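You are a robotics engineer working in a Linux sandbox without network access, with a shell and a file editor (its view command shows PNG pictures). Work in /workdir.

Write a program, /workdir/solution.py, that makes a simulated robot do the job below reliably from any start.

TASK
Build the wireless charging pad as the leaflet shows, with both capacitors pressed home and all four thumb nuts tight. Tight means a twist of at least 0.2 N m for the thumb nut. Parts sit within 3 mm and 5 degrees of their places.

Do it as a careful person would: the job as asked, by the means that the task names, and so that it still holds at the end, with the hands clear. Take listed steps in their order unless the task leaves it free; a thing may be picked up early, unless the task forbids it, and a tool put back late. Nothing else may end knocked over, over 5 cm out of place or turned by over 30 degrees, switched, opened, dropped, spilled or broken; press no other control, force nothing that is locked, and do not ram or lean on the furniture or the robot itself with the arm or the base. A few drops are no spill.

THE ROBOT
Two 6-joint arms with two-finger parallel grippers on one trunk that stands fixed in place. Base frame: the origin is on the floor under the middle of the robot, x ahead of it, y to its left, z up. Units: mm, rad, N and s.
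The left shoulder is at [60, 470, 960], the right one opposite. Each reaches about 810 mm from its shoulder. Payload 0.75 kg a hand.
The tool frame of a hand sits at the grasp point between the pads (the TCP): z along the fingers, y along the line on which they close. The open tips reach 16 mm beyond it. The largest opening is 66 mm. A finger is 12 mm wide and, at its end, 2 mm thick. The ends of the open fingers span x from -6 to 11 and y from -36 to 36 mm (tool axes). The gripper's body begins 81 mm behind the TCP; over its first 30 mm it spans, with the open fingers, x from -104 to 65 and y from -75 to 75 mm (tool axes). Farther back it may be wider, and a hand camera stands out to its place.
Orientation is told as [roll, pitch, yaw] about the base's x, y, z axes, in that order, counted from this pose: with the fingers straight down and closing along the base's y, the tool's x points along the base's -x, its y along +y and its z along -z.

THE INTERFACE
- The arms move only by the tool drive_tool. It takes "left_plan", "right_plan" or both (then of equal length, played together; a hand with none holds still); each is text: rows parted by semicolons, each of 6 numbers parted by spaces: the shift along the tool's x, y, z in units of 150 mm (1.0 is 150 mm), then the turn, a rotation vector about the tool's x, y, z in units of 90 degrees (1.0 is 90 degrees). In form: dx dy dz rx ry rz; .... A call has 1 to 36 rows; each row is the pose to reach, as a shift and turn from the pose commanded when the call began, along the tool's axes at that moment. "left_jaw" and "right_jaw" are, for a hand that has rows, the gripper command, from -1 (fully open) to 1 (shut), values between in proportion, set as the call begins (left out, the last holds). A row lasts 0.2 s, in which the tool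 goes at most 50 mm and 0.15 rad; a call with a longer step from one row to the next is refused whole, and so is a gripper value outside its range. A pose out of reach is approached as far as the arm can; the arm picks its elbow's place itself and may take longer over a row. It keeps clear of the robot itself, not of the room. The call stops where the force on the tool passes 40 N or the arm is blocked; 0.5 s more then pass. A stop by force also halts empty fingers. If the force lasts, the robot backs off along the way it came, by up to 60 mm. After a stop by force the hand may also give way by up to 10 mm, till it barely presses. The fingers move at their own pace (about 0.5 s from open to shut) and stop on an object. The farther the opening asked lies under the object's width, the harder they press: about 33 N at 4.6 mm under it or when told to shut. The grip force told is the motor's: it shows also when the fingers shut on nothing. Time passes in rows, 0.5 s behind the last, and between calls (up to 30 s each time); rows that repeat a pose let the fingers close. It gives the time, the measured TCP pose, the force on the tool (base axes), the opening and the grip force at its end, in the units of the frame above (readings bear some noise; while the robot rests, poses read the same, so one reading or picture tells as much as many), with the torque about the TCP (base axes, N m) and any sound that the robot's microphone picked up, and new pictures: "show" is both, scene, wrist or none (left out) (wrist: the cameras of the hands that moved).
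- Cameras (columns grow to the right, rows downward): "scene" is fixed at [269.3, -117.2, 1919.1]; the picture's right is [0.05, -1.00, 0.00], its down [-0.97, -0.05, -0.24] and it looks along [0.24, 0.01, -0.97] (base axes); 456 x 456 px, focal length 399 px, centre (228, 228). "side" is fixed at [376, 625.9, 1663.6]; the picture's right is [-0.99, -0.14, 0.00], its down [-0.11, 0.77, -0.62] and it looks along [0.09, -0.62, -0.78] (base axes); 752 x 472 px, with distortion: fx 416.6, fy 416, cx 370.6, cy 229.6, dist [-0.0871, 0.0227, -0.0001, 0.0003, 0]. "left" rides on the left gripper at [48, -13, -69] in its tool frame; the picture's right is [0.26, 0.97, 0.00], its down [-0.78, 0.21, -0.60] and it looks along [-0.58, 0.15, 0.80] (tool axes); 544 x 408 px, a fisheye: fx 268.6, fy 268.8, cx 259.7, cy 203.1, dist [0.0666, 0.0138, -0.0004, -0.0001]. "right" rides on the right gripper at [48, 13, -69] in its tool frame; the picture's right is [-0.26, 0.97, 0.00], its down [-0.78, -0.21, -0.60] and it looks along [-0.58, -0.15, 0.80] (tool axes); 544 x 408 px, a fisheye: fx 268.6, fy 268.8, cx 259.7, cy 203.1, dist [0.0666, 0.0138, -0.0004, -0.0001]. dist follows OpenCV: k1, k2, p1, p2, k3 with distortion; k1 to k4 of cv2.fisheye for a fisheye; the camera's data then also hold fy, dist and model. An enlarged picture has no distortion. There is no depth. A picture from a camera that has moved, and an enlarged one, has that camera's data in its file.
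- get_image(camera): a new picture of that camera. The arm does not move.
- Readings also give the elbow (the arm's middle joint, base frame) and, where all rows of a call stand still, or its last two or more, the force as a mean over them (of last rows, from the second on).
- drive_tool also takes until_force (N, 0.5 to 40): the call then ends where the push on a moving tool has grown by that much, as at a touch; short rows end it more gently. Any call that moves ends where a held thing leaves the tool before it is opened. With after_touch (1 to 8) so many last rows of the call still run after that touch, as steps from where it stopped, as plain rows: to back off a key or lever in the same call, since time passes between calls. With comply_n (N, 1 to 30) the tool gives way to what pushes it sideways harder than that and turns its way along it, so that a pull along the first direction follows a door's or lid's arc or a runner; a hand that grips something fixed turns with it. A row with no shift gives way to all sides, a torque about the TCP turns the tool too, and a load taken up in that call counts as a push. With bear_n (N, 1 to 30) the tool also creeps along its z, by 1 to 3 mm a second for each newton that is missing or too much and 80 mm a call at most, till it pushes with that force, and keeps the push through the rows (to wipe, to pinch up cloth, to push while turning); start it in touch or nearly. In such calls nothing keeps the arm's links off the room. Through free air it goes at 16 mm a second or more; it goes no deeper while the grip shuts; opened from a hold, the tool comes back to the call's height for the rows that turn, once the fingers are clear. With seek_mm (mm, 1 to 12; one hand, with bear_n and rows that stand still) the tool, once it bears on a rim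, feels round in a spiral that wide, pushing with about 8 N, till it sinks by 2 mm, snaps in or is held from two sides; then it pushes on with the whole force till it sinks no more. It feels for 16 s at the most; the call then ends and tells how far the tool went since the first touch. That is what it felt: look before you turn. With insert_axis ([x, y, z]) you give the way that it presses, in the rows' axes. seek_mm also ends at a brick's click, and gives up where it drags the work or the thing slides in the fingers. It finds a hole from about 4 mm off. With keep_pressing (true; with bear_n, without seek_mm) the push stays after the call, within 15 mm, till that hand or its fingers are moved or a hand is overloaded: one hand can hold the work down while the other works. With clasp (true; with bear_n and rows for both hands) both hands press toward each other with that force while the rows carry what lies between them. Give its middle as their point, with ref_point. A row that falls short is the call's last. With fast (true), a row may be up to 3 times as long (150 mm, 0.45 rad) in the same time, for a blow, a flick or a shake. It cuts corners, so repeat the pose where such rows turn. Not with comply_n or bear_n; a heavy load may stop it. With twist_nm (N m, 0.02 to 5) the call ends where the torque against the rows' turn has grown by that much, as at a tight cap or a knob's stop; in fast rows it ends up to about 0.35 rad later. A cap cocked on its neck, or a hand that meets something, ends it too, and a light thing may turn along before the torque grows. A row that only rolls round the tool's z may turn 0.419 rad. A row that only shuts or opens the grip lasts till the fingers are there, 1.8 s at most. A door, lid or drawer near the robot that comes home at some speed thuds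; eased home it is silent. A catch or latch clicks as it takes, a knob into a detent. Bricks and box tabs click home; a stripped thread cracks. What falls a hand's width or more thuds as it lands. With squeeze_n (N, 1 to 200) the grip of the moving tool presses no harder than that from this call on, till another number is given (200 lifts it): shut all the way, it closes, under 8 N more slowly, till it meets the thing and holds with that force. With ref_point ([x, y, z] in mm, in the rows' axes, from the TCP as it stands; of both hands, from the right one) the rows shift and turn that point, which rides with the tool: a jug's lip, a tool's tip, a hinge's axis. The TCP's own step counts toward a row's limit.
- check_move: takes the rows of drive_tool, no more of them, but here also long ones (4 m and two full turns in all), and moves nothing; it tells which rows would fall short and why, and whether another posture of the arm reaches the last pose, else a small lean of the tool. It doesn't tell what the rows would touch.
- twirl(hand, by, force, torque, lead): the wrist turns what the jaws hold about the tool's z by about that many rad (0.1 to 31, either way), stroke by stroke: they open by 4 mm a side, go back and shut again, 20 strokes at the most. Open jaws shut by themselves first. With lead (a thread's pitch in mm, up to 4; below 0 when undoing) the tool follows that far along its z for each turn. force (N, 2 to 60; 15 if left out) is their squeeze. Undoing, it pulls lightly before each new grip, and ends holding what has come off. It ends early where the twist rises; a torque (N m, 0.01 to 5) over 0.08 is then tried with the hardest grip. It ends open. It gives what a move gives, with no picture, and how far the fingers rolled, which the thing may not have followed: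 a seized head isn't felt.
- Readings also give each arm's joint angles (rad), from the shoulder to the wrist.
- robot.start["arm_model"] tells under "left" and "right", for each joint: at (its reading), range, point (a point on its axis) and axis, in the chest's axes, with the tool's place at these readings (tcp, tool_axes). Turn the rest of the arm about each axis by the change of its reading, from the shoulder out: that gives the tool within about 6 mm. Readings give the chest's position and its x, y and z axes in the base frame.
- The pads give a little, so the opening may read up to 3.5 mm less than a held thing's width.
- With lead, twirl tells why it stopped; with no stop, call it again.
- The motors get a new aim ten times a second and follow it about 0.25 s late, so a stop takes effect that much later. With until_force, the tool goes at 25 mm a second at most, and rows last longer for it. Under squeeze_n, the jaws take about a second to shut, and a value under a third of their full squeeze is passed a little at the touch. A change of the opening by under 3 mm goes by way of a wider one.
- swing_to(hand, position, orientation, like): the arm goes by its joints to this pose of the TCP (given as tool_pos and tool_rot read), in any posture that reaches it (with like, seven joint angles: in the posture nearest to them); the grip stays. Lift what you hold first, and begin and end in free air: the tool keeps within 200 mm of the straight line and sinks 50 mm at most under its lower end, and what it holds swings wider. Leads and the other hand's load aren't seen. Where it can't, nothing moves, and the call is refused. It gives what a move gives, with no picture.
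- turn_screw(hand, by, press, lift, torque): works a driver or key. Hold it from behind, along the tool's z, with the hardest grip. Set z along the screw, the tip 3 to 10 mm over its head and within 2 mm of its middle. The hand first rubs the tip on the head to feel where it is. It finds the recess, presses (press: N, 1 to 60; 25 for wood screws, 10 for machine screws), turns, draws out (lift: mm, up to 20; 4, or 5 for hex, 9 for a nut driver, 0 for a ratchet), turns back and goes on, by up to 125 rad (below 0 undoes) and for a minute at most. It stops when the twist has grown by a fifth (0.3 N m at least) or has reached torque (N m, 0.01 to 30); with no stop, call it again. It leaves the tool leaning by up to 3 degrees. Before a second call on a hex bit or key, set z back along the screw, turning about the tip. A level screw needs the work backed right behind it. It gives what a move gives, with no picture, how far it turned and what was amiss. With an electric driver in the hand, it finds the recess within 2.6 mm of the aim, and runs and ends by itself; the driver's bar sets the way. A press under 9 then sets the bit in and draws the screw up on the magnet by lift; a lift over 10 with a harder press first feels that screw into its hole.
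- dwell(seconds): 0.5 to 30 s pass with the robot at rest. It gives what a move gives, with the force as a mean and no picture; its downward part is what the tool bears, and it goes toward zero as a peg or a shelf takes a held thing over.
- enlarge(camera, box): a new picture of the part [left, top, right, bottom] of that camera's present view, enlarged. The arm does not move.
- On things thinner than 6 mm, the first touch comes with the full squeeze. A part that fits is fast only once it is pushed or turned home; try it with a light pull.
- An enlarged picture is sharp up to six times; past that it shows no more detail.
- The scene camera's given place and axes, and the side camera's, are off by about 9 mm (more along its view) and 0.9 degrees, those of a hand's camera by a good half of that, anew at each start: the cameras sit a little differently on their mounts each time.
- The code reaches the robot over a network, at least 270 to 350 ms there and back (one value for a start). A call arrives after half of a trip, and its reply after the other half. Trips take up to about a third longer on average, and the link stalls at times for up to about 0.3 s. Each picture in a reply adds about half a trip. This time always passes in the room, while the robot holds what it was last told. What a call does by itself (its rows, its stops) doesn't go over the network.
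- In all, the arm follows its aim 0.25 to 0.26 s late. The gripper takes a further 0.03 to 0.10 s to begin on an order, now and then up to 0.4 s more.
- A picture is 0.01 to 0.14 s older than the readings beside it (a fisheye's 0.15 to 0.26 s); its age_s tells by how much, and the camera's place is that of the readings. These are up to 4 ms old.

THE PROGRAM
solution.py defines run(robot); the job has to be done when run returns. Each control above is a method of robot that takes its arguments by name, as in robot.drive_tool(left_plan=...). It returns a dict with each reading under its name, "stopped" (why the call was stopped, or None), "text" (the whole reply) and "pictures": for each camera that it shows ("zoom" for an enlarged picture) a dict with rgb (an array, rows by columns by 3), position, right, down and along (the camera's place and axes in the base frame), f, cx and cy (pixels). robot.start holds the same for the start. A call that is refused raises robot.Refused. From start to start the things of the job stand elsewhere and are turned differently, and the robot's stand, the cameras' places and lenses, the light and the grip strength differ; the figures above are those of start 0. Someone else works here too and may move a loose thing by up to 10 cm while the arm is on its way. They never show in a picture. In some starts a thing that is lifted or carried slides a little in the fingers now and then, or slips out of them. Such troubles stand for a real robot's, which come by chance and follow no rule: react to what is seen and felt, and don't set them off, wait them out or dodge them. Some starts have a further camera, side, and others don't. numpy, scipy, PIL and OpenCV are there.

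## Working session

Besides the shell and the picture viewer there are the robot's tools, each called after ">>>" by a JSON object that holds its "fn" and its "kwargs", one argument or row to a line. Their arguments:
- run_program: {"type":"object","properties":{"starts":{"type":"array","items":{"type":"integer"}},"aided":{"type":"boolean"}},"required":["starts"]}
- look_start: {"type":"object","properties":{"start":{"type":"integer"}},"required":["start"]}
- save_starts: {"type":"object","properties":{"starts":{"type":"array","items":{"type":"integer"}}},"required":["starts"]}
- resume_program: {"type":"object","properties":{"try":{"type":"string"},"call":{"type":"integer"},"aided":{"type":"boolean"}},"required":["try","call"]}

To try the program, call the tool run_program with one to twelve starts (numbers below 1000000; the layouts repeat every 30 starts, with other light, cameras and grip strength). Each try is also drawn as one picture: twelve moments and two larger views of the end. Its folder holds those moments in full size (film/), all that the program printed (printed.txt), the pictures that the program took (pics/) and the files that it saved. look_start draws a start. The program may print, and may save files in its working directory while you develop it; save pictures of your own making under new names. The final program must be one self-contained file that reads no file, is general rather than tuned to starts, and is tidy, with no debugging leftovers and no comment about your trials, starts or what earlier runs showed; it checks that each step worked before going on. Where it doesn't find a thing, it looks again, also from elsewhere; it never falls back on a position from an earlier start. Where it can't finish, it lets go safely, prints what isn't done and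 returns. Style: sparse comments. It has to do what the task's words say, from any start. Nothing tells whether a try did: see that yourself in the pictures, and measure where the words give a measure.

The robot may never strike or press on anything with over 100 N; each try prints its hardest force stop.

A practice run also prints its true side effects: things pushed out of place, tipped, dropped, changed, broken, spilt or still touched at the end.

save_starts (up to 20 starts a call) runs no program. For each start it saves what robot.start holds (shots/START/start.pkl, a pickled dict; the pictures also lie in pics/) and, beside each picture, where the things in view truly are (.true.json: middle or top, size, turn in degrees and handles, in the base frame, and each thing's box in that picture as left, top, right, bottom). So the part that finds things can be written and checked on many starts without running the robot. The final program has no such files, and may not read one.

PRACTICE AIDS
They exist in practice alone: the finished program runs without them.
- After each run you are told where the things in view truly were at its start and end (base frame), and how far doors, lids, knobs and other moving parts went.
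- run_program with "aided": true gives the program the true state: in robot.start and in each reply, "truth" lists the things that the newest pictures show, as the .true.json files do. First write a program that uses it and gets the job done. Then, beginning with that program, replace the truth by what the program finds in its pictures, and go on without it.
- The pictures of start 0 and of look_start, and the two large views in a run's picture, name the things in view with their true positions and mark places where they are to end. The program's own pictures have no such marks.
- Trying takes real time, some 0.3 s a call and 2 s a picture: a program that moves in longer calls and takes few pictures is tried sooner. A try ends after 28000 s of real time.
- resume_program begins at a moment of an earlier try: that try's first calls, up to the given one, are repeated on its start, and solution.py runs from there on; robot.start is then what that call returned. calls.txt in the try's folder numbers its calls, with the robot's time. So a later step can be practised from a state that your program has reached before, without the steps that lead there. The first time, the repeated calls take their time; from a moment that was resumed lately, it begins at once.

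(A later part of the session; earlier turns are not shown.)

```bash
cd /workdir && cat src/50_plan.py src/55_bench.py
```

```text
# ---------------------------------------------------------------- planning grasps

NEVER = 1000.
REGRASP = 3.5
# The jaws' gap on each side of a part, the margin kept round them, and what it costs to work so tightly.
TIGHTNESS = [(9., 4, 0.), (5., 2, .4), (2.5, 1, 1.3)]


def skin(x, y, z, spacing):
    """Points on the surface of a box."""
    points = grid(span(*x, spacing), span(*y, spacing), span(*z, spacing))
    return points[(np.isin(points[:, 0], x) | np.isin(points[:, 1], y) | (np.isin(points[:, 2], z) & (z[0] < z[1])))]


def finger_points(levels, spacing):
    """Points round one finger at some levels along it; y counts from its pad."""
    z = (-75, -55, -45, -25, 16)
    bounds = [np.interp(levels, z, v) for v in ((-22, -28, -28, -16, -1.5), (28, 36, 36, 17, 9), (4, 4, 4, 2, 0), (30, 31, 31, 20, 2))]
    return np.vstack([skin((x0, x1), (y0, y1), (h, h), spacing) for h, x0, x1, y0, y1 in zip(levels, *bounds)])


TIP = finger_points([16, 13.5, 11, 8, 4, 0, -4, -8], 3.5)
KNUCKLE = finger_points(span(-75, -13, 7), 7.)
PALM = np.vstack([skin((-37, 32), (-77, 77), (-110, -73), 12.), skin((26, 65), (-26, 26), (-95, -67), 12.),
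                  skin((-116, -66), (-28, 28), (-135, -88), 12.)])


def both_sides(points, opening):
    return np.vstack([(points + (0, opening / 2, 0)) * (1, side, 1) for side in (-1, 1)])


def hand_points(opening):
    return np.vstack([both_sides(np.vstack([TIP, KNUCKLE]), opening), PALM])


def strain(arm, tools):
    """How awkward it is for the arm to work in each pose."""
    q = arm.joints_for(tools)
    lean, cant = np.arccos(np.clip(-tools[..., 2, 2], -1, 1)), np.abs(tools[..., 2, 1])
    cost = 3 * np.maximum(1.9 - 2 * q[..., 2], 0) ** 2 + 25 * np.maximum(.62 - q[..., 2], 0)
    cost += (lean / .7) ** 2 + (cant / .2) ** 2 + .05 * q[..., 5] ** 2 + .3 * q[..., 3] ** 2
    can = ((q[..., 2] > .45) & (q[..., 2] < 2.42) & (np.abs(q[..., 3]) < 1.6) & (q[..., 4] > .45) & (q[..., 4] < 2.05)
           & (np.abs(q[..., 5]) < 2.8) & (lean < .925) & (cant < .5))
    return np.where(can, cost, NEVER)


def crowding(relief, tools, widths):
    """For the hand in each pose, round a thing of that width: the cost of the room it has, and the gap its jaws may have."""
    cost, gaps = np.full(len(tools), NEVER), np.zeros(len(tools))
    clear = relief.clearance(tools, PALM, 8) > 4
    for width in np.unique(widths):
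        for gap_, margin, price in TIGHTNESS:
            opening = min(width + 2 * gap_, 66)
            some = np.flatnonzero(clear & (widths == width) & (cost == NEVER) & (20 * np.abs(tools[:, 2, 1]) < gap_ - 1))
            sweep = np.vstack([both_sides(TIP[TIP[:, 1] < 1], w) for w in span(width, opening, 8)[:-1]] + [both_sides(TIP, opening)])
            some = some[relief.clearance(tools[some], sweep, margin) > .6]
            some = some[relief.clearance(tools[some], both_sides(KNUCKLE, opening), 4) > 2]
            cost[some], gaps[some] = price, gap_
    return cost, gaps


class Ways:
    """For each of some places of a part, each arm and each grasp: the best way to hold it there, and its cost."""

    def __init__(self, arms, relief, kind, places, grasps=None, widths=None):
        grasps, widths = (kind.grasps, kind.widths) if grasps is None else (grasps, widths)
        self.arms, self.grasps, self.widths = arms, grasps, widths
        self.places = np.array(places).reshape(-1, 1, 4, 4) @ kind.turns
        shape = (len(places), len(arms), len(grasps))
        self.cost, self.turn, self.gap = np.full(shape, NEVER), np.zeros(shape, int), np.zeros(shape)
        where = np.argwhere(np.einsum('ptk,gk->ptg', self.places[:, :, 2, :3], grasps[:, :3, 2]) < -.6)
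        tools = self.places[where[:, 0], where[:, 1]] @ grasps[where[:, 2]]
        strains = np.array([strain(arm, tools) for arm in arms]).reshape(len(arms), -1)
        some = strains.min(0) < NEVER
        where, strains = where[some], strains[:, some]
        room, gaps = crowding(relief, tools[some], widths[where[:, 2]])
        for k, total in enumerate(np.minimum(strains + room, NEVER)):
            order = np.argsort(-total)
            at = where[order, 0], k, where[order, 2]
            self.cost[at], self.turn[at], self.gap[at] = total[order], where[order, 1], gaps[order]

    def shun(self, tools):
        """Makes the ways dearer that are like those of some failed tries."""
        own = self.places[np.arange(len(self.places))[:, None, None], self.turn] @ self.grasps
        for tool in tools:
            self.cost += 1.5 * (np.abs(own - tool) < (.2, .2, .2, 20)).all((-1, -2))
        return self

    def hold(self, place, arm, grasp):
        at = place, arm, grasp
        T = self.places[place, self.turn[at]]
        return Hold(self.arms[arm], T, T @ self.grasps[grasp], self.widths[grasp], self.gap[at])

    def best(self, arm, grasp):
        return self.hold(self.cost[:, arm, grasp].argmin(), arm, grasp)


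class Hold:
    """A part's pose with the tool's pose on it."""

    def __init__(self, arm, part, tool, width, gap_):
        self.arm, self.part, self.tool, self.width = arm, part, tool, width
        self.opening = min(width + 2 * gap_, 66.)


def parking_places(relief, fixed, kind, costs, count):
    """Level, free places to set a part down on, with what each costs. Each function in costs picks about so many spots."""
    points = level_grid(relief.centre, (240, 520), 0., 6.).reshape(-1, 3)
    points[:, 2] = relief.under(points)
    room = relief.room(points)
    some = (room > 13) & (np.abs(fixed.under(points) - points[:, 2]) < .1) & (fixed.under(points - (22, 0, 0)) > BENCH - 1)
    points, tight = points[some], np.clip(1.5 - room[some] / 26, 0, 1)
    lying, prices = [], []
    for up in kind.rests[:1 if kind is SPACER else 3]:
        yaws = [0] if kind.round and up[2] else np.arange(0, 180 if kind is BAR or (up[2] and kind is not COIL) else 360, 15) * DEG
        lying += [flat(0, 0, 0, yaw) @ kind.lying(up) for yaw in yaws]
        prices += [1. * (kind is CAPACITOR and up[1] == 0) + 3. * (kind is NUT and up[2] < 1)] * len(yaws)
    bodies, found = np.array([apply(T, kind.shape.points[::3]) * (1, 1, 0) for T in lying]), {}
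    for cost in costs:
        price, wanted = cost(points) + tight, count
        while wanted > 0 and price.min(initial=NEVER) < NEVER:
            spot = points[price.argmin()]
            price[np.linalg.norm(points - spot, axis=1) < 30] = NEVER
            free = ((relief.under(bodies + spot, 6) < spot[2] + .5) & (relief.under(bodies + spot) > spot[2] - .5)).all(1)
            found.update({(*spot, k): (shifted(lying[k], spot), prices[k]) for k in np.flatnonzero(free)})
            wanted -= max(min(2 * free.mean(), 1), .1)
    return np.reshape([T for T, _ in found.values()], (-1, 4, 4)), np.array([price for _, price in found.values()])


def stretch(arm, points, easy=520.):
    return (np.maximum(np.linalg.norm(points[:, :2] - SHOULDER[arm.side][:2], axis=1) - easy, 0) / 110) ** 2


def plan_routes(kind, picks, seats, stops, prices):
    """The cost of bringing each part to each seat, by way of up to three stops, and the first carry of each route."""
    grasp_cost = np.tile(kind.costs, len(seats.arms))
    goal = seats.cost.reshape(len(seats.cost), -1).T
    onward, first_stop = goal, np.full(goal.shape, -1)
    if stops is not None and len(prices):
        there = stops.cost.reshape(len(prices), -1)
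        for _ in range(3):
            from_stop = (there[:, :, None] + (grasp_cost[:, None] + onward)).min(1) + REGRASP + prices[:, None]
            via = there[:, :, None] + from_stop[:, None]
            onward, first_stop = np.minimum(goal, via.min(0)), np.where(via.min(0) < goal, via.argmin(0), -1)
    totals = np.array([(pick.cost.min(0).ravel() + grasp_cost)[:, None] + onward for pick in picks])

    def carry(part, seat):
        way = totals[part, :, seat].argmin()
        stop, by = first_stop[way, seat], np.unravel_index(way, seats.cost.shape[1:])
        return picks[part].best(*by), (seats.hold(seat, *by) if stop < 0 else stops.hold(stop, *by)), stop < 0

    return np.minimum(totals.min(1), NEVER), carry


# ---------------------------------------------------------------- what is where

class Bench:
    def __init__(self):
        self.base, self.fixtures, self.parts, self.misses = None, {}, [], []
        self.lost = self.just_found = False

    def move_base(self, T):
        self.base = T
        for part in self.parts:
            if part.seat is not None:
                part.pose = T @ part.seat

    def loose(self, kind=None):
        return [part for part in self.parts if part.seat is None and kind in (None, part.kind)]

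    def free_seats(self, kind):
        taken = [part.seat for part in self.parts if part.kind is kind and part.seat is not None]
        return [seat for seat in kind.seats if all(gap(seat, other) > 10 for other in taken)]

    def complete(self, kind):
        return not self.free_seats(kind) and (kind is not NUT or all(part.tight for part in self.parts if part.kind is NUT))

    def shapes(self, *without):
        """All that is known, as (shape, pose), but for the given parts or shapes."""
        known = [(shape, T) for shape, T in [*self.fixtures.items(), (BASE, self.base)] if shape not in without and T is not None]
        return known + [(part.kind.shape, part.pose) for part in self.parts if part not in without]

    def assembly(self, view):
        """The base with what stands firm on it as one shape, and the view with all else in it."""
        firm = [part for part in self.parts if part.seat is not None and part.kind not in (BAR, NUT)]
        solids = [s for part in firm for s in placed(part.seat, part.kind.shape.solids) if s[0] != 'tint']
        view = view.among((HANDLE if shape is COVER.shape else shape, T) for shape, T in self.shapes(BASE, *firm))
        view.veiled = any(part.kind is COVER and gap(part.pose, self.base) < 120 for part in self.parts)
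        return Shape(BASE.solids + solids) if solids else BASE, view

    def relief(self, *without):
        return Relief(self.fixtures[TABLE][:3, 3]).plus(self.shapes(*without))

    def surfaces(self):
        """The relief of what parts may be set down on."""
        return self.relief(BACKDROP, STAND, *[part for part in self.parts if part.seat is None or part.kind is not COVER])

    def lane_to(self, goal):
        """The shapes that the base's plate sweeps on its way to the goal."""
        plate = Shape([block('plate', (-90, 138), (-90, 90), (0, 1))], 100.)
        return [(plate, nudged(self.base, t * difference(goal, self.base))) for t in np.linspace(0, 1, 12)]

    def work_place(self):
        """Where the arms best reach the base and its empty sockets: square at the front of the lane between the trays."""
        table = self.fixtures[TABLE]
        square = flat(0, 0, PLATE, PI * np.round(yaw_of(inv(table) @ self.base) / PI))
        corners = apply(square, PLATE_CORNERS)
        rims = [apply(inv(table) @ self.fixtures[tray], tray.corners)[:, 1] for tray in TRAYS]
        low, high = rims[1].max() - corners[:, 1].min(), rims[0].min() - corners[:, 1].max()
        near, middle, _ = apply(inv(table), (WORK_X, 0, BENCH))
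        x, ys = max(near, FRONT_EDGE - OVERHANG - corners[:, 0].min()), np.linspace(low + 4, high - 4, 37)
        places = np.array([table @ shifted(square, (x, y, 0)) for y in ys])
        sockets = places[:, None] @ np.reshape(self.free_seats(CAPACITOR), (-1, 4, 4))
        wrists = np.abs(sockets[..., :2, 3]) + (0, .75 * HAND)
        beyond = np.linalg.norm(wrists - SHOULDER['left'][:2], axis=2).max(1, initial=572) - 572
        return places[(np.abs(ys - np.clip(middle, ys[2], ys[-3])) + 10 * beyond).argmin()]

    def stands_at(self, place, within):
        """Whether the base is at that place, with its feet on the bench."""
        front = apply(inv(self.fixtures[TABLE]) @ self.base, PLATE_CORNERS)[:, 0].min()
        return gap(self.base, place) < within and FRONT_EDGE - front < OVERHANG + 4.5

    def on_base(self):
        """The loose parts that lie on the base, that nearest to a free seat first."""
        parts = [part for part in self.loose() if (np.abs(apply(inv(self.base), part.pose[:3, 3])[:2] - (24, 0)) < (118, 94)).all()]
        return sorted(parts, key=lambda part: gap(part.pose, self.base @ self.nearest_seat(part)))

    def nearest_seat(self, part):
        return min(self.free_seats(part.kind), key=lambda seat: gap(self.base @ seat, part.pose))

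    def next_carry(self, arms, kind):
        """The next part to take, how to hold it where it is and where it goes, and the seat if it goes to one."""
        parts, seats, first = self.loose(kind), self.free_seats(kind), self.on_base()[:1]
        picks, relief = [self.ways_to_take(arms, part) for part in parts], self.relief(*first)
        goals = Ways(arms, relief, kind, [self.base @ seat for seat in seats]).shun(self.misses)
        if kind is CAPACITOR:
            # Held by its ends it can tip between the pads, and latch askew; the camera shows that only from above.
            goals.cost += (kind.widths > 30) * np.where(kind.grasps[:, 2, 2] < -.9, 2., 10.)
        costs, carry = plan_routes(kind, picks, goals, None, None)
        if costs[linear_sum_assignment(costs)].max() > 2 * REGRASP:
            spots = [lambda p: sum(stretch(arm, p) for arm in arms)]
            if kind in (BAR, CAPACITOR):
                spots += [lambda p, arm=arm: stretch(arm, p, 380.) + np.abs(p[:, 1] - self.base[1, 3]) / 300 for arm in arms]
            places, prices = parking_places(relief, self.surfaces(), kind, spots, 4)
            costs, carry = plan_routes(kind, picks, goals, Ways(arms, relief, kind, places), prices)
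        part, seat = min(zip(*linear_sum_assignment(costs)), key=lambda pair: (parts[pair[0]] not in first, costs[pair]))
        log('routes', kind.name, costs[linear_sum_assignment(costs)])
        if costs[part, seat] >= NEVER:
            return parts[part], None, None, None
        take, leave, seated = carry(part, seat)
        return parts[part], take, leave, seats[seat] if seated else None

    def ways_to_take(self, arms, part):
        """The jaws may also close on a light part askew, and turn it as they do."""
        skews = np.array([0, -8, 8, -16, 16] if part.kind in (BAR, CAPACITOR) else [0])
        ways = Ways(arms, self.relief(part), part.kind, [nudged(part.pose, np.r_[0, 0, 0, 0, 0, a * DEG]) for a in skews])
        ways.cost += np.where((ways.gap < 4) & (skews[:, None, None] != 0), NEVER, np.abs(skews[:, None, None]) * .22)
        return ways.shun(part.misses)

    def carry_aside(self, arms, part, keep_free=()):
        """How to take a part and set it down on a free spot nearby."""
        pick, relief = self.ways_to_take(arms, part), self.relief().plus(keep_free)
        spots = [lambda p, arm=arm: stretch(arm, p) + np.linalg.norm(p - part.pose[:3, 3], axis=1) / 250 for arm in arms]
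        places, prices = parking_places(relief, self.surfaces(), part.kind, spots, 3)
        stops = Ways(arms, relief, part.kind, places)
        upset = 1 - np.abs(places[:, 2, 2])
        total = pick.cost.min(0) + part.kind.costs + stops.cost + (prices + 3 * upset)[:, None, None]
        if total.min(initial=NEVER) >= NEVER:
            return None, None
        stop, *by = np.unravel_index(total.argmin(), total.shape)
        return pick.best(*by), stops.hold(stop, *by)

    def best_stroke(self, arms, nut):
        """The arm, and the tool's poses on the base, that turn a nut farthest at a go with the least strain."""
        relief, best = self.relief(nut), (-NEVER, None, None)
        spins = nut.seat @ np.array([flat(0, 0, 0, -2 * PI * k / STEPS_A_TURN) for k in range(STEPS_A_TURN)])
        for lean in steps_to(42, 3) * DEG:
            grasp = pinches(ALONG_Y, NUT_WIDTH, (4.5 - 3 * abs(lean),), [lean], [(0, 0, 2)])[0][0]
            tools = self.base @ spins @ grasp
            room = crowding(relief, tools, np.full(len(tools), NUT_WIDTH + 4))[0]
            for arm in arms:
                costs = np.tile(strain(arm, tools) + room, 2)
                for first, count in itertools.product(range(len(tools)), range(10, 42)):
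                    merit = 4 * np.log(count) - costs[first:first + count].max() - 3 * abs(lean)
                    if merit > best[0]:
                        best = merit, arm, np.roll(spins @ grasp, -first, 0)[:count]
        if best[0] < -NEVER / 2:
            raise Trouble('a thumb nut is out of reach')
        return best[1:]

    def in_the_way(self, lane, margin):
        relief = Relief(self.fixtures[TABLE][:3, 3]).plus(lane)
        return [part for part in self.loose() if relief.under(apply(part.pose, part.kind.shape.points), margin).max() > BENCH]
```

```bash
cd /workdir && cat src/60_job.py src/dev.py
```

```text
# ---------------------------------------------------------------- moving about and looking

HEADROOM, TALLEST = 18., 50.
SURVEY = [(-190, 30), (-160, 230), (-30, 230), (120, 250), (140, 440), (-10, 440), (-160, 440)]
ROUND_THE_BASE = [(0, .45, 0, 260), (-.9, 0, 0, 220), (-.5, .3, -.25, 230), (0, 0, 0, 190), (.7, .3, .25, 230), (1.3, 0, 0, 260)]


def outward(arm):
    return np.sign(SHOULDER[arm.side][1])


def bearing(arm, point):
    x, y = point[:2] - SHOULDER[arm.side][:2]
    return np.arctan2(y, x)


def looking_at(arm, point, distance, turn=0., lean=0., cant=0., high=.33):
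    """A pose from which the hand's camera sees the point, so high over the picture's middle."""
    heading = bearing(arm, point)
    for extra in np.arange(0, .7, .05):
        T = pose(R=rot_exp(rot_z(heading) @ (0, -extra, 0))) @ tool_at((0, 0, 0), heading + turn, lean, cant)
        T = shifted(T, point - apply(T @ arm.mount, unit(np.array([0, -high, 1])) * distance))
        if arm.joints_for(T)[2] > .6:
            break
    return within_reach(arm.side, T)


def view_from(arm):
    view = View(arm.picture, arm.tool @ arm.mount, [(fingers(arm.width), arm.tool)], arm.gain)
    view.arm, view.joints = arm, arm.q
    return view


def corrected(view):
    """The view as the arm's latest calibration has it."""
    arm, view = view.arm, copy.copy(view)
    tool = arm.root @ fk(arm.side, view.joints + arm.offset)
    view.camera, view.others, view.gain = tool @ arm.mount, [(view.others[0][0], tool)], np.float32(arm.gain)
    return view


def level_base(T):
    return flat(*T[:2, 3], BENCH + PLATE, yaw_of(T))


def roughly(view, shape, T, steps):
    """Of the pose nudged by each of some steps, the one that suits the view best."""
    outline, poses = Outline(view, shape, T, 120, True), [nudged(T, step) for step in steps]
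    return poses[outline.scores(poses, 3.).argmax()] if len(outline) > 8 else T


def level_steps(shift, step, turn):
    return np.insert(grid(steps_to(shift, step), steps_to(shift, step), steps_to(turn, 4) * DEG), [2, 2, 2], 0, 1)


class Scout:
    """Takes the hands over the bench, and finds out what is on it."""

    def __init__(self, robot):
        self.robot, self.bench = robot, Bench()
        self.arms = [Arm(robot, side) for side in SHOULDER]

    def fly(self, arm, goal, grip=None, **options):
        """Goes up, over everything and down."""
        side, cloud = arm.side, hand_points(66.)
        if grip:
            cloud = np.vstack([cloud, apply(grip.held, grip.part.kind.shape.points[::3])])
        poses = np.array([arm.tool] + way(side, arm.tool, goal, 34.))
        room = (cloud @ poses[:, 2, :3].T + poses[:, 2, 3]).min(0) - BENCH - TALLEST
        if self.bench.fixtures:
            room = np.minimum(room, self.bench.relief(grip and grip.part).clearance(poses, cloud, 12))
        rows = np.arange(len(poses))
        heights = (poses[:, 2, 3] + np.maximum(HEADROOM - room, 0) - 12 * np.abs(rows[:, None] - rows)).max(1)
        over = [within_reach(side, raised(T, z - T[2, 3])) for T, z in zip(poses, heights)]
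        arm.follow(way(side, arm.tool, over[0], 30.) + over[1:] + way(side, over[-1], goal, 20.), **options)

    def park(self, arm):
        if not arm.parked:
            self.fly(arm, tool_at((300, 450 * outward(arm), 1000)))
            arm.parked = True

    def visit(self, arm, goal, grip=None, **options):
        """Goes to the goal and takes a picture."""
        for other in self.arms:
            if other is not arm:
                self.park(other)
        self.fly(arm, goal, grip, look=True, **options)
        if not alike(arm.tool, goal, 20., .12):
            arm.synced = False
            raise Trouble('the %s arm did not arrive' % arm.side)
        return view_from(arm)

    def look_from(self, arm, T):
        if self.bench.fixtures:
            T = within_reach(arm.side, raised(T, max(25 - self.bench.relief().clearance([T], hand_points(66.), 15)[0], 0)))
        return self.visit(arm, T, jaw=66.)

    def survey(self, arm, centre, scatter=0.):
        views = []
        for x, y in SURVEY + np.random.normal(0, scatter, (len(SURVEY), 2)):
            point = np.array([centre[0] + x, centre[1] + y * outward(arm), BENCH + PLATE])
            views.append(self.look_from(arm, looking_at(arm, point, 310, -bearing(arm, point) - .25 * outward(arm), high=.5)))
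        return views

    def sight_base(self, arm):
        """Finds the fingers and the bare base from high up."""
        for x, y in [(490, 0), (520, 60), (520, -60), (440, 0)]:
            self.look_from(arm, looking_at(arm, np.array([x, y, BENCH]), 370, .5 * outward(arm)))
            arm.fingers = find_fingers(arm, [arm.picture, self.robot.start['pictures'][arm.side]])
            arm.mount = inv(arm.fingers.pose) @ arm.told_mount
            view = view_from(arm)
            fit = find_base(view, (x, y), 200, np.arange(0, 360, 4) * DEG)
            log('first sight', arm.side, 'fingers', arm.fingers.support, fit and fit.support)
            if fit:
                return view, fit
        raise Trouble('the base was not found')

    def get_bearings(self):
        """Learns the arms' errors from the base and the trays, and finds all the parts."""
        bench, sightings, views, base = self.bench, [], [], None
        for count, arm in enumerate(self.arms, 1):
            view, fit = self.sight_base(arm)
            sightings.append((arm, view, BASE, fit))
            base = calibrate(self.arms[:count], sightings, {BASE: level_base(fit.pose) if base is None else base})[BASE]
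            for turn, lean, cant, distance in ROUND_THE_BASE:
                view = self.look_from(arm, looking_at(arm, apply(base, (10, 0, 0)), distance, turn * outward(arm), lean, cant * outward(arm)))
                fit = find_base(view, base[:2, 3], 40, yaw_of(base) + steps_to(6, 3) * DEG)
                log('sight', fit and fit.support, fit and difference(fit.pose, base) * K)
                if fit:
                    sightings.append((arm, view, BASE, fit))
                    base = calibrate(self.arms[:count], sightings, {BASE: base})[BASE]
            own = [corrected(view).among([(BASE, base)]) for seer, view, _, _ in sightings if seer is arm]
            if len(own) < 6:
                raise Trouble('the base did not stay where it was')
            arm.gain = white_balance(own, base)
            views += self.survey(arm, apply(base, (24, 0, 0)))
        views = [corrected(view).among([(BASE, base)]) for view in views]
        fixtures = find_fixtures(views, base[:2, 3])
        for view in views:
            tray = min(TRAYS, key=lambda tray: norm(apply(fixtures[tray], tray.balls[0, :3]) - view.eye))
            fit = Fit([view.among([(TABLE, fixtures[TABLE])])], tray, fixtures[tray], belief(20, 20, 20, .1, .1, .1), 6.)
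            if fit.support > .4 and fit.count > 120:
                sightings.append((view.arm, view, tray, fit))
        fixtures.update(calibrate(self.arms, sightings, {BASE: base, **{tray: fixtures[tray] for tray in TRAYS}}))
        bench.base, bench.fixtures = fixtures.pop(BASE), {**fixtures, BACKDROP: fixtures[TABLE], STAND: np.eye(4)}
        views = [corrected(view) for view in views]
        for kind in (COIL, COVER, CAPACITOR, NUT, SPACER, BAR):
            self.detect(views, kind, fixtures[TABLE][:2, 3], (260, 600))

    def detect(self, views, kind, centre, half):
        """Adds the missing parts of a kind that the views show in an area."""
        bench = self.bench
        keep_out = Relief(bench.fixtures[TABLE][:3, 3]).plus([(BACKDROP, bench.fixtures[BACKDROP])])
        views, relief = [view.among(bench.shapes()) for view in views], bench.relief(BACKDROP, STAND, *bench.loose())
        known = [part for part in bench.parts if part.kind is kind]
        fits = find_parts(views, kind, len(kind.seats) - len(known), centre, half, relief, keep_out, known)
        log('found', kind.name, *['%.2f/%.2f %s' % (fit.support, fit.merit, where(fit.pose)) for fit in fits])
        [snap('found', fit, kind, fit.pose, []) for fit in fits]  # dev
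        found = [Part(kind, fit.pose, fit.flat) for fit in fits]
        bench.parts += found
        return found

    def search(self, kind):
        table = self.bench.fixtures[TABLE][:2, 3]
        self.detect([view for arm in self.arms for view in self.survey(arm, table, 25.)], kind, table, (260, 600))

    def look_round(self, point):
        arm = min(self.arms, key=lambda arm: norm(point - SHOULDER[arm.side]))
        return [self.look_from(arm, looking_at(arm, point, 260, turn, high=.4)) for turn in (-.8, 0, .8)]

    def find_again(self, part, views=()):
        """Looks round the place at which a part was last known, and in the seat there."""
        point = np.r_[part.pose[:2, 3], BENCH + PLATE]
        views = [*views, *self.look_round(point)] if len(views) < 3 else views
        if not self.seen_in_seat(part, views, part.kind.sure):
            self.bench.parts.remove(part)
            for found in self.detect(views, part.kind, point, 140):
                found.misses, found.fresh = part.misses, not self.seen_in_seat(found, views, .4)

    def seen_in_seat(self, part, views, least):
        """Counts the part as in the nearest free seat if the views show it there."""
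        bench, kind, seat = self.bench, part.kind, self.bench.nearest_seat(part)
        if gap(part.pose, bench.base @ seat) > 20:
            return False
        bases, views = [self.fit_base(view) for view in views], [view.among(bench.shapes(part)) for view in views]
        for view, base in zip(views, bases):
            view.camera = bench.base @ inv(base) @ view.camera
        place = bench.base @ seat
        guess = raised(kind.nearest(place, part.pose), kind.stop)
        fits = [Fit(views, kind.shape, guess, belief(2, 2, 3, .06, .06, .06), reach, doubtful=True) for reach in (3., 6.)]
        fit = max(fits, key=lambda fit: fit.support + .04 * sits(kind, fit.pose, place))
        log('inspect', kind.name, '%.2f' % fit.support, fit.count, difference(fit.pose, kind.nearest(place, fit.pose)) * K)
        snap('inspect', fit, kind, guess, views)
        if not (credible(kind, fit, views, least) and sits(kind, fit.pose, place)):
            return False
        found = inv(bench.base) @ fit.pose
        part.seat = flat(*found[:2, 3], seat[2, 3], yaw_of(found)) if kind in (COIL, COVER) else seat
        part.pose, part.height, bench.just_found = bench.base @ part.seat, found[2, 3] - seat[2, 3], False
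        return True

    def refit(self, part, views):
        """Brings a loose part's pose up to date from close by. If it isn't there, looks for it and says so."""
        kind, seeing = part.kind, [view.among(self.bench.shapes(part)) for view in views]
        prior = belief(5, 5, .3, .004, .004, .3) if part.flat else belief(3, 3, 2, .08, .08, .1)
        rough = roughly(seeing[0], kind.shape, part.pose, level_steps(9, 1.5, 0 if kind.round and part.pose[2, 2] > .9 else 12))
        fit = max((Fit(seeing, kind.shape, T, prior, 5., doubtful=True) for T in (part.pose, rough)), key=lambda fit: fit.support)
        log('refit', kind.name, '%.2f' % fit.support, fit.count, part.flat, difference(kind.nearest(fit.pose, part.pose), part.pose) * K, right_way_round(kind, seeing, fit.pose) if kind is CAPACITOR else '')
        snap('refit', fit, kind, part.pose, seeing, flat=part.flat)
        if not credible(kind, fit, seeing, .3 if part.fresh else kind.sure):
            self.find_again(part, views)
            return False
        part.pose, part.fresh = tidy(kind, fit.pose), False
        return True

    def fit_base(self, view):
        """The base as the view shows it."""
        bench, prior = self.bench, belief(2, 2, 1, .005, .005, .02)
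        shape, view = bench.assembly(view)
        fit = Fit([view], shape, bench.base, prior, 5.)
        if fit.support < .5 and fit.count > 60:
            other = Fit([view], shape, roughly(view, shape, bench.base, level_steps(15, 1.5, 8)), prior, 5.)
            fit = other if other.support > fit.support + .1 else fit
        log('base %.2f' % fit.support, fit.count, difference(fit.pose, bench.base) * K)
        snap('base', fit, None, bench.base, [view], firm=[(p.kind.name, p.seat) for p in bench.parts if p.seat is not None])
        if fit.count > 60 and fit.support > .35:
            bench.move_base(level_base(fit.pose))
            return fit.pose
        if fit.count > 60 and fit.support < .25 and not bench.just_found:
            bench.lost = True
            raise Trouble('the base is not where it was')
        return bench.base

    def find_base_again(self):
        bench = self.bench
        arm = min(self.arms, key=lambda arm: norm(bench.base[:3, 3] - SHOULDER[arm.side]))
        shape, view = bench.assembly(self.look_from(arm, looking_at(arm, apply(bench.base, (24, 0, 0)), 350, np.random.uniform(-.8, .8))))
        starts = [roughly(view, shape, nudged(bench.base, turn), level_steps(110, 4, 0)) for turn in level_steps(0, 1, 36)]
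        fit = max((Fit([view], shape, T, belief(20, 20, 3, .02, .02, .2)) for T in starts + [bench.base]), key=lambda fit: fit.support)
        log('base again %.2f' % fit.support, fit.count, difference(fit.pose, bench.base) * K)
        if fit.support < .35:
            raise Trouble('the base was not found')
        bench.move_base(level_base(fit.pose))
        bench.lost, bench.just_found = False, True
import pickle, time, sys, os, traceback
np.set_printoptions(precision=2, suppress=True, linewidth=200)


class Spy:
    """Development wrapper: logs each call with its reply, pictures apart."""
    def __init__(self, robot):
        self.tag = None; self.r = robot; self.start = robot.start; self.Refused = robot.Refused; self.n = 0
        self.f = open('log.pkl', 'wb'); self.keep('start', {}, robot.start); self.t0 = time.time(); self.tag = None
    def keep(self, name, kw, r):
        r = dict(r); P = {}
        for k, p in (r.get('pictures') or {}).items():
            P[k] = dict(p); P[k]['rgb'] = cv2.imencode('.jpg', p['rgb'][:, :, ::-1], [1, 97, cv2.IMWRITE_JPEG_SAMPLING_FACTOR, cv2.IMWRITE_JPEG_SAMPLING_FACTOR_444])[1]
        r['pictures'] = P
        pickle.dump(dict(n=self.n, name=name, kw=kw, r=r, tag=getattr(self, 'tag', None)), self.f); self.f.flush()
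    def __getattr__(self, name):
        def call(**kw):
            r = getattr(self.r, name)(**kw); self.n += 1; self.keep(name, kw, r)
            if r.get('heard'): log('HEARD', r['heard'])
            return r
        return call


def load_log(path):
    out = []
    with open(path, 'rb') as f:
        while True:
            try: e = pickle.load(f)
            except Exception: return out
            out.append(e)


def pic_of(e, k):
    p = dict(e['r']['pictures'][k]); p['rgb'] = cv2.imdecode(p['rgb'], 1)[:, :, ::-1].copy(); return p


K = np.array([1, 1, 1, 57.3, 57.3, 57.3]); JOB = None; OUT = None; RESUME = None; LAST = None; STAGES = None; CAP = 1e9
def watch(job):
    global JOB, OUT
    JOB = job; OUT = open('out.txt', 'w', buffering=1); os.makedirs('snaps', exist_ok=True)
def fmt(v):
    if isinstance(v, np.ndarray): return '[' + ' '.join('%.1f' % x for x in v.ravel()) + ']'
    return '%.2f' % v if isinstance(v, float) else str(v)
def log(*a):
    if JOB: print('%d t%.0f' % (JOB.robot.n, max(x.reply['time'] for x in JOB.arms)), *map(fmt, a), file=OUT)
def where(T): return '(%.0f,%.0f,%.0f t%.0f)' % (*T[:3, 3], tilt_of(T) / DEG)
def show(h):
    return '%s%s w%.0f l%.0f q%.2f g%.0f' % (h.arm.side[0], where(h.part), h.width, np.arccos(-h.tool[2, 2]) / DEG, h.arm.joints_for(h.tool)[2], (h.opening - h.width) / 2)
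def pack(v):
    d = dict(v.__dict__); d.pop('arm', None); d['rgb'] = cv2.imencode('.jpg', v.rgb, [1, 98, cv2.IMWRITE_JPEG_SAMPLING_FACTOR, cv2.IMWRITE_JPEG_SAMPLING_FACTOR_444])[1]
    names = {id(getattr(x, 'shape', x)): k for k, x in NAMED().items()}
    d['others'] = [(names.get(id(s), ('fingers', abs(s.solids[0][1][1, 0, 1]) * 2)), T) for s, T in v.others]; return d
def snap(name, fit, kind, guess, views, **extra):
    if not JOB: return
    if views:
        with open('snaps/ctx.pkl', 'ab') as f: pickle.dump(dict(name=name, n=JOB.robot.n, kind=kind and kind.name, guess=guess, pose=fit.pose, support=fit.support, views=[pack(v) for v in views], **extra), f)
    if not fit.outlines: return
    o = fit.outlines[0]; v = o.view; im = np.uint8(255 * (np.clip(v.rgb * v.gain, 0, 255) / 255.) ** .8)[:, :, ::-1]
    im = cv2.resize(im, None, fx=2, fy=2, interpolation=cv2.INTER_CUBIC); px = v.project(apply(fit.pose, o.points)); e, _ = o.errors(fit.pose)
    for p, m, x in zip(px, o.merit, e):
        cv2.circle(im, tuple(np.round(((p + .5) * 2 - .5) * 8).astype(int)), 6, (0, 255, 0) if m > 0 and abs(x) < .8 else (0, 200, 255) if m > 0 else (255, 0, 255), -1, cv2.LINE_AA, 3)
    if name != 'base':
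        c = (px.min(0) + px.max(0)); h = max(int((px.max(0) - px.min(0)).max()) + 30, 90); im = cv2.getRectSubPix(im, (2 * h, 2 * h), tuple(map(float, c)))
    JOB.snaps = getattr(JOB, 'snaps', 0) + 1
    cv2.imwrite('snaps/%04d_%s_%d.jpg' % (JOB.robot.n, name, JOB.snaps), im, [1, 88])
class Pk(pickle.Pickler):
    def persistent_id(s, o):
        if isinstance(o, Spy): return 'robot'
        if isinstance(o, (Shape, Kind)):
            for k, v in NAMED().items():
                if v is o: return k
class Uk(pickle.Unpickler):
    def persistent_load(s, k): return s.robot if k == 'robot' else NAMED()[k]
def NAMED():
    return {'BASE': BASE, 'T0': TRAYS[0], 'T1': TRAYS[1], 'TABLE': TABLE, 'FLOOR': FLOOR, 'BACKDROP': BACKDROP, 'HANDLE': HANDLE, 'STAND': STAND, **{k.name: k for k in LEAFLET_ORDER}}
def state_of(job):
    arms = [{k: v for k, v in a.__dict__.items() if k not in ('robot', 'reply', 'picture', 'fingers')} for a in job.arms]
    return dict(arms=arms, base=job.bench.base, fixtures=job.bench.fixtures, parts=[p.__dict__ for p in job.bench.parts], n=job.robot.n,
                extra={k: v for k, v in job.__dict__.items() if k not in ('robot', 'arms', 'bench', 'grip')})
def checkpoint(job):
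    with open('snaps/state%04d.pkl' % job.robot.n, 'wb') as f: Pk(f).dump(state_of(job))
    log('CHECKPOINT')
def restore(job, path):
    u = Uk(open(path, 'rb')); u.robot = job.robot; s = u.load()
    for a, d in zip(job.arms, s['arms']): a.__dict__.update(d)
    job.bench.base, job.bench.fixtures = s['base'], s['fixtures']; job.bench.parts = []; job.__dict__.update(s['extra'])
    for d in s['parts']: p = Part(None, None); p.__dict__.update(d); job.bench.parts.append(p)
    job.robot.n = s['n']; return job
def resume(robot):
    if RESUME and robot.start['time'] > 0: return restore(Job(Spy(robot)), RESUME)
def stages(job):
    if not STAGES: return LEAFLET_ORDER
    return STAGES(int(os.getcwd().split('start')[-1]))
def overdue(job): return max(x.reply['time'] for x in job.arms) > CAP
```

```bash
cd /workdir && cat src/30_parts.py src/35_relief.py src/40_find.py
```

```text
# ---------------------------------------------------------------- the things

PLATE, STUD_TOP = 11., 57.
STUDS = [(-70., 74.), (-70., -74.), (70., 74.), (70., -74.)]
POCKETS = [flat(0, 0, 0, PI / 6 + k * PI / 3) @ flat(47, 0, 0) for k in range(6)]
PLATE_CORNERS = np.array([[-90., -90, 0], [138, -90, 0], [138, 90, 0], [-90, 90, 0]])
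FRONT_EDGE, LANE = -220., 130.
WORK_X, OVERHANG = 390., 13.
NUT_WIDTH, PITCH, STEPS_A_TURN = 24.7, 1., 48


def base_solids():
    """The origin is on the plate's top under the post; x points to the sockets."""
    solids = [block('plate', (-89.4, 136.6), (-89.1, 89.1), (-1.5, 0)), rod('white', 0, 0, (10, 0), (10, 28), (7, 30))]
    bracket = [block('black', (25.35, 27.95), (-10.45, 10.45), (0, 4.8), ((26, 27.95), (-10.45, 10.45)))]
    bracket += [block('black', (15, 27.95), (7.85 * s, 10.45 * s), (0, 4.8), ((15, 27.95), (8.5 * s, 10.45 * s))) for s in (-1, 1)]
    for pocket in POCKETS:
        solids += placed(pocket, bracket) + placed(pocket @ flat(0, 0, 0, PI), bracket)
    for x, y in STUDS:
        solids.append(rod('steel', x, y, (3, 0), (3, 55), (2, STUD_TOP), sides=10))
    for s in (-1, 1):
        solids += [rod('white', 96, 16 * s, (6.1, 0), (6.1, 12), sides=14),
                   rod('gold', 96, 16 * s, (2.9, 12), (2.9, 21.8), (1.9, 22.8), sides=10),
                   block('black', (111.7, 128.3), (60 * s - 21.3, 60 * s + 21.3), (0, 6.9))]
    return solids


def tray_solids(y0, y1):
    """The trays, the bench and the backdrop have their origin on the bench, midway between the trays."""
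    return ([block('tray', (-169, 139), (y0 + 1, y1 - 1), (0, 5))]
            + [block('tray', x, (y0, y1), (0, 11)) for x in ((-170, -167), (137, 140))]
            + [block('tray', (-170, 140), y, (0, 11)) for y in ((y0, y0 + 3), (y1 - 3, y1))])


def backdrop_solids():
    """The leaflet, the trays of leads and the cloth, which are only to be kept clear of."""
    return [block('unknown', (168, 420), (-212, 212), (0, 270), ((305, 420), (-212, 212))),
            block('unknown', (262, 420), (-470, 470), (0, 20)), rod('unknown', 255, 665, (170, 0), (130, 50))]


def fingers(width):
    wedge = block('finger', (-16, 16.6), (4, 19.8), (-25, 16), ((-1.2, 8.7), (0, 1.7)))
    knuckle = block('unknown', (-22, 22), (4.5, 38), (-36, -23), ((-16.5, 17.2), (3, 21)))
    root = block('unknown', (-30, 22), (4.5, 38), (-70, -36))
    return Shape([s for side in (-1, 1) for s in placed(pose((0, side * width / 2, 0), np.diag([1, side, 1])), [wedge, knuckle, root])], 1.)


def coil_solids():
    solids = [rod('copper', 0, 0, (69.4, 3.6), (69.4, 4.8), (68.4, 5.8), sides=40), rod('beige', 0, 0, (74, 0), (74, 3.6), sides=40),
              disc('beige', 0, 0, 28.5, 5.8, 28), rod('beige', 0, 0, (17.8, 3.6), (17.8, 24), sides=24),
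              disc('hole', 0, 0, 10.6, 24, 20), block('beige', (70, 106), (-27.8, 27.8), (0, 3.2))]
    return solids + [disc('eyelet', 96, y, 7, 3.7) for y in (-16, 16)]


BASE = Shape(base_solids())
TRAYS = [Shape(tray_solids(LANE, 400) + [block('pink', (x - 12, x + 12), (332, 382), (5, 13)) for x in (25, 95)], 3.),
         Shape(tray_solids(-400, -LANE) + [block('pink', (-26.5, 108.5), (y - 4.5, y + 4.5), (5, 19)) for y in (-220, -310)]
               + [rod('black', x, -178 - 58 * k, (2.4, 5), (2.4, 15), sides=8) for x in (-85, -137) for k in range(4)], 3.)]
TABLE = Shape([block('mat', (FRONT_EDGE, 420), (-800, 800), (-1, 0))], .5)
FLOOR = Shape([block('floor', (-2000, 0), (-2000, 2000), (-101, -100))], 50.)
BACKDROP = Shape(backdrop_solids(), 50.)
STAND = Shape([block('unknown', (0, 176), (-700, 700), (BENCH, 838))], 100.)
PINCH = np.array([3.7, 0., 16.])
HALF_TURNS = [pose(R=R) for R in (np.eye(3), rot_z(PI), rot_x(PI), rot_y(PI))]
SPINS = [flat(0, 0, 0, a) for a in np.arange(24) * PI / 12]


def pinches(closing, width, depths, leans, centres=((0, 0, 0),)):
    """Grasps as (tool in the part's frame, width, cost). The jaws close along y of the given axes; the tips
    pass the centre by the depth. Later depths and centres are the less favoured."""
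    return [(pose(centre, closing @ rot_y(lean) @ DOWN) @ pose(UP * depth - PINCH), width, .5 * i + .7 * (j > 0))
            for lean in leans for i, depth in enumerate(depths) for j, centre in enumerate(centres)]


class Kind:
    """A kind of part. Its first solid is the one to look for, by its hue and by whether it is light or dark.
    turns leave it as it is; rests are the directions in it that can point up; entry is the height over
    a seat at which it first meets the base, stop that to which it slides freely, and slack how far it may be off as it enters;
    sure is the share of its edges that shows it to be there."""

    def __init__(self, name, solids, hue, shade, turns, rests, grasps, seats, entry, stop, slack, weight, sure=.48):
        self.name, self.shape, self.hue, self.shade = name, Shape(solids, 1.), hue, shade
        self.turns, self.rests, self.seats = np.array(turns), np.array(rests, float), seats
        self.grasps, self.widths, self.costs = (np.array(v) for v in zip(*grasps))
        self.entry, self.stop, self.slack, self.weight, self.sure = entry, stop, slack, weight, sure
        self.round = len(turns) >= len(SPINS)

    def lying(self, up):
        """Its pose on the level z = 0 with that direction up."""
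        R = rot_exp(unit(np.cross(up, UP)) * np.arccos(up[2])) if up[2] > -.99 else rot_x(PI)
        return pose(-UP * (self.shape.corners @ up).min(), R)

    def nearest(self, T, like):
        """Of the poses in which it is the same as in T, the one nearest to another."""
        T = max(T @ self.turns, key=lambda P: np.sum(P[:3, :3] * like[:3, :3]))
        return T @ flat(0, 0, 0, yaw_of(inv(T) @ like)) if self.round else T


ALL_ROUND, UPRIGHT = np.arange(-180, 180, 7.5) * DEG, steps_to(48, 6) * DEG
ALONG_X, ALONG_Y = rot_z(PI / 2), np.eye(3)
BAR = Kind(
    'ferrite bar', [block('ferrite', (-24.9, 24.9), (-7.4, 7.4), (-5.9, 5.9))], 'grey', -1, HALF_TURNS, [UP, (0, 1, 0)],
    pinches(ALONG_Y, 15, (4, 2, -.5), UPRIGHT, [(0, 0, 0), (6, 0, 0), (-6, 0, 0)])
    + pinches(rot_x(PI / 2), 12, (4, 2), UPRIGHT) + pinches(ALONG_X, 50, (3.5, 1.5), steps_to(90, 7.5) * DEG),
    [raised(T, 6) for T in POCKETS], 4.8, 0., .9, .45, .62)
COIL = Kind(
    'coil', coil_solids(), 'copper', 0, [np.eye(4)], [UP],
    [g for spin in SPINS for g in pinches(spin[:3, :3], 35.5, (6, 3), steps_to(40, 8) * DEG, [(0, 0, 15)])],
    [flat(0, 0, 12)], 18., 0., 1.8, 2.5)
CAPACITOR = Kind(
    'capacitor', [block('red', (-20.8, 20.8), (-9.75, 9.75), (-14.8, 14.8))]
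    + [block('steel', (x - 1, x + 1), (-2.5, 2.5), (-21, -14.8)) for x in (-15, 15)], 'red', 0, HALF_TURNS[:2],
    [UP, (0, 1, 0), (1, 0, 0), -UP],
    pinches(ALONG_X, 42, (7, 3, -3), ALL_ROUND) + pinches(ALONG_Y, 20, (7, 3, -3), ALL_ROUND),
    [flat(120, y, 22, PI / 2) for y in (-60, 60)], 6., 0., .9, .3, .64)
SPACER = Kind(
    'spacer', [rod('white', 0, 0, (7.95, -20), (7.95, 20))] + [disc('eyelet', 0, 0, 3.6, z) for z in (-20, 20)], 'grey', 1,
    [spin @ flip for spin in SPINS for flip in HALF_TURNS[::2]], [UP, (1, 0, 0)],
    pinches(ALONG_Y, 16, (5, 2.5, -4), steps_to(90, 6) * DEG),
    [flat(x, y, 20) for x, y in STUDS], STUD_TOP, 0., 1.1, .1)
COVER = Kind(
    'cover', [block('black', (-6.8, 6.8), (-24.4, 24.4), (4, 21.5)), block('tint', (-84, 84), (-88, 88), (0, 4))], 'grey', -1,
    HALF_TURNS[:2], [UP],
    pinches(ALONG_X, 16, (6, 3), UPRIGHT, [(0, 0, 13)]) + pinches(ALONG_Y, 50, (6, 3), UPRIGHT, [(0, 0, 13)]),
    [flat(0, 0, 40)], 17., 0., 1.5, 1.4)
NUT = Kind(
    'thumb nut', [rod('gold', 0, 0, (12.3, -3), (12.3, 7), sides=24), rod('gold', 0, 0, (7, -7), (7, -3), sides=16)]
    + [disc('black', 0, 0, 3.3, z) for z in (-7, 7)], 'gold', 0, SPINS, [UP, (1, 0, 0), -UP],
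    pinches(ALONG_Y, NUT_WIDTH, (5, 3, 0), ALL_ROUND, [(0, 0, 2)]),
    [flat(x, y, 51) for x, y in STUDS], 13., 7., 1.1, .3)
CAPACITOR_BODY, HANDLE = Shape(CAPACITOR.shape.solids[:1]), Shape(COVER.shape.solids[:1])
ROUND_THE_LEGS = Shape([block('unknown', (x - 2, x + 2), (-3.5, 3.5), (-22, -14.8)) for x in (-15, 15)])
END_FOR_END = {CAPACITOR: HALF_TURNS[2], NUT: raised(HALF_TURNS[2], 4)}
LEAFLET_ORDER = [BAR, COIL, CAPACITOR, SPACER, COVER, NUT]
POST_GRASPS = np.array([T for spin in SPINS for T, _, _ in pinches(spin[:3, :3], 20, (6,), UPRIGHT, [(0, 0, 16)])])


class Part:
    """One part: where it is, and once it is in place, its seat on the base."""

    def __init__(self, kind, T, lies_flat=True):
        self.kind, self.pose, self.flat = kind, T, lies_flat
        self.seat, self.height, self.tight, self.misses, self.fresh = None, 0., False, [], False


# ---------------------------------------------------------------- heights

def round_kernel(radius):
    return np.uint8(np.hypot(*np.meshgrid(*[steps_to(radius, 1)] * 2)) <= radius + .3)


class Relief:
    """The height of everything on the bench, on a grid of 1 mm."""

    def __init__(self, centre):
        self.centre, self.origin = np.round(centre[:2]), np.array([150, np.round(centre[1]) - 720])
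        self.height = np.full((int(centre[0]) + 250, 1440), BENCH - 100, np.float32)
        self.grown = {}

    def plus(self, shapes):
        relief = copy.copy(self)
        relief.height, relief.grown = self.height.copy(), {}
        for shape, T in shapes:
            for (_, rings), (normals, offsets) in zip(shape.solids, shape.planes):
                cells = self.cells(apply(T, rings).reshape(-1, 3))
                (i0, j0), (i1, j1) = np.min(cells, 1), np.max(cells, 1) + 1
                x, y = np.arange(i0, i1)[:, None] + self.origin[0] - T[0, 3], np.arange(j0, j1) + self.origin[1] - T[1, 3]
                top, bottom = np.inf, -np.inf
                for (a, b, c), offset in zip(normals @ T[:3, :3].T, offsets):
                    z = (offset + .3 * np.hypot(a, b) - a * x - b * y) / (c if abs(c) > 1e-4 else 1e-4) + T[2, 3]
                    top, bottom = (np.minimum(top, z), bottom) if c > -1e-4 else (top, np.maximum(bottom, z))
                window = relief.height[i0:i1, j0:j1]
                window[:] = np.where(top > np.maximum(bottom, window), top, window)
        return relief

    def cells(self, points):
        return tuple(np.clip((points[..., k] - self.origin[k] + .5).astype(np.int32), 0, self.height.shape[k] - 1) for k in (0, 1))

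    def under(self, points, margin=0):
        """The greatest height within the margin of each point."""
        if margin not in self.grown:
            self.grown[margin] = cv2.dilate(self.height, round_kernel(margin)) if margin else self.height
        return self.grown[margin][self.cells(points)]

    def floor(self, points):
        """The height with all that is thin left out."""
        if 'floor' not in self.grown:
            self.grown['floor'] = np.maximum(cv2.morphologyEx(self.height, cv2.MORPH_OPEN, np.ones((27, 27))), BENCH)
        return self.grown['floor'][self.cells(points)]

    def room(self, points):
        """How far the surface stays level round each point."""
        if 'room' not in self.grown:
            level = (cv2.morphologyEx(self.height, cv2.MORPH_GRADIENT, np.ones((3, 3))) < .3) & (self.height > BENCH - 1)
            self.grown['room'] = cv2.distanceTransform(np.uint8(level), cv2.DIST_L2, 5)
        return self.grown['room'][self.cells(points)]

    def clearance(self, poses, cloud, margin):
        """For each pose of a cloud of points: how far it could sink."""
        out = np.zeros(len(poses))
        for k in range(0, len(poses), 400):
            some = np.float32(poses[k:k + 400])
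            points = np.float32(cloud) @ some[:, :3, :3].transpose(0, 2, 1) + some[:, None, :3, 3]
            out[k:k + 400] = (points[..., 2] - self.under(points, margin)).min(1)
        return out


# ---------------------------------------------------------------- finding the base, and learning each arm's errors from it

def level_grid(centre, half, z, step):
    half = np.broadcast_to(half, 2)
    x, y = np.meshgrid(centre[0] + steps_to(half[0], step), centre[1] + steps_to(half[1], step))
    return np.dstack([x, y, np.full(x.shape, z)])


def find_base(view, centre, spread, yaws):
    """Looks for the pattern of black brackets round the given place."""
    step, half = 2., 70
    points = level_grid(centre, spread + half * step, BENCH + PLATE + 3, step)
    colours, seen = view.colours(points)
    grey = colours.mean(2) + 10
    dark = (np.clip((.85 - grey / cv2.morphologyEx(grey, cv2.MORPH_CLOSE, np.ones((11, 11)))) / .3, 0, 1) * seen).astype(np.float32)
    dark = (cv2.GaussianBlur(dark, (0, 0), 1.2) - cv2.GaussianBlur(dark, (0, 0), 5)) * seen
    found = []
    for scale, yaw in itertools.product((.92, .96, 1, 1.04, 1.08), yaws):
        pattern = np.zeros((2 * half + 1,) * 2, np.uint8)
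        for look, rings in BASE.solids:
            if look == 'black':
                corners = (rings[0] @ rot_z(yaw).T)[:, :2] * scale / step + half
                cv2.fillConvexPoly(pattern, np.round(corners * 8).astype(np.int32), 255, cv2.LINE_AA, 3)
        _, score, _, (i, j) = cv2.minMaxLoc(cv2.matchTemplate(dark, np.float32(pattern / pattern.sum()), cv2.TM_CCORR))
        hub = view.eye + (points[j + half, i + half] - view.eye) / scale
        found.append((score, pose(hub - UP * 3, rot_z(yaw))))
    found.sort(key=lambda v: -v[0])
    guesses = []
    for _, T in found[:60]:
        if len(guesses) < 2 or all(abs(wrap(yaw_of(T) - yaw_of(other))) > .4 for other in guesses):
            guesses.append(T)
    fits = [Fit([view], BASE, T, belief(40, 40, 40, .3, .3, .3), 10.) for T in guesses[:7]]
    best = max(fits, key=lambda fit: fit.support)
    return best if best.support > .6 and best.count > 250 else None


def find_fingers(arm, pictures):
    """Where the open fingers truly are, in the tool's frame as the camera's told place has it."""
    shape, views = fingers(66.), [View(picture, arm.told_mount) for picture in pictures]
    guesses = [pose(d) for d in grid(steps_to(16, 1.6), steps_to(12, 1.5), steps_to(16, 4))]
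    scores = sum(Outline(view, shape, np.eye(4), 100).scores(guesses, 3.) for view in views[:2])
    return Fit(views, shape, np.eye(4), belief(6, 6, 6, .006, .006, .006), 7., guesses[scores.argmax()])


def calibrate(arms, sightings, places):
    """Fits joint offsets, shoulders and camera mounts to sightings of shapes that stand level. Returns their places."""
    n = 15 * len(arms)
    spreads = np.r_[np.tile(np.r_[[.05] * 6, 3, 3, 2, np.ones(6)], len(arms)), 3, .006, .006, np.tile([50, 50, .2], len(places))]
    doubts = {arm: np.linalg.cholesky(np.linalg.inv(arm.fingers.weight) + np.diag([.2, .2, .2, .002, .002, .002]) ** 2) for arm in arms}

    def settings(x):
        trunk = nudged(pose((450, 0, BENCH)), np.r_[0, 0, x[n:n + 3], 0]) @ pose((-450, 0, -BENCH))
        values = {arm: (v[:6], shifted(trunk, v[6:9]), inv(nudged(arm.fingers.pose, doubts[arm] @ v[9:])) @ arm.told_mount)
                  for arm, v in zip(arms, x[:n].reshape(-1, 15))}
        return values, {shape: flat(*T[:2, 3] + v[:2], T[2, 3], yaw_of(T) + v[2])
                        for (shape, T), v in zip(places.items(), x[n + 3:].reshape(-1, 3))}

    seen = []
    for arm, view, shape, fit in sightings:
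        doubt = np.linalg.inv(fit.weight) + np.diag([.25, .25, .25, .001, .001, .001]) ** 2 * (1 if shape is BASE else 4)
        seen.append((arm, view.joints, view.camera, shape, fit.pose, np.linalg.inv(np.linalg.cholesky(doubt))))

    def residuals(x):
        values, where = settings(x)
        out = []
        for arm, q, camera, shape, T, weight in seen:
            offset, root, mount = values[arm]
            miss = weight @ difference(camera @ inv(root @ fk(arm.side, q + offset) @ mount) @ where[shape], T)
            out.append(miss / (1 + miss @ miss / 60) ** .25)
        return np.r_[np.concatenate(out), x / spreads]

    values, where = settings(least_squares(residuals, np.zeros(len(spreads)), x_scale=spreads, method='lm', ftol=1e-4).x)
    for arm in arms:
        arm.offset, arm.root, arm.mount = values[arm]
    return where


def white_balance(views, base):
    """The gains that make the grey plate grey."""
    found = []
    for view in views:
        colours, seen = view.colours(apply(base, level_grid((20, 0), (100, 80), 0, 4)))
        found.append(colours[seen & (colours.min(2) > 60) & (colours.max(2) < 235)])
    cast = np.median(np.log(np.vstack(found) / np.vstack(found).mean(1, keepdims=True)), 0)
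    return views[0].gain * np.exp(-cast)
```

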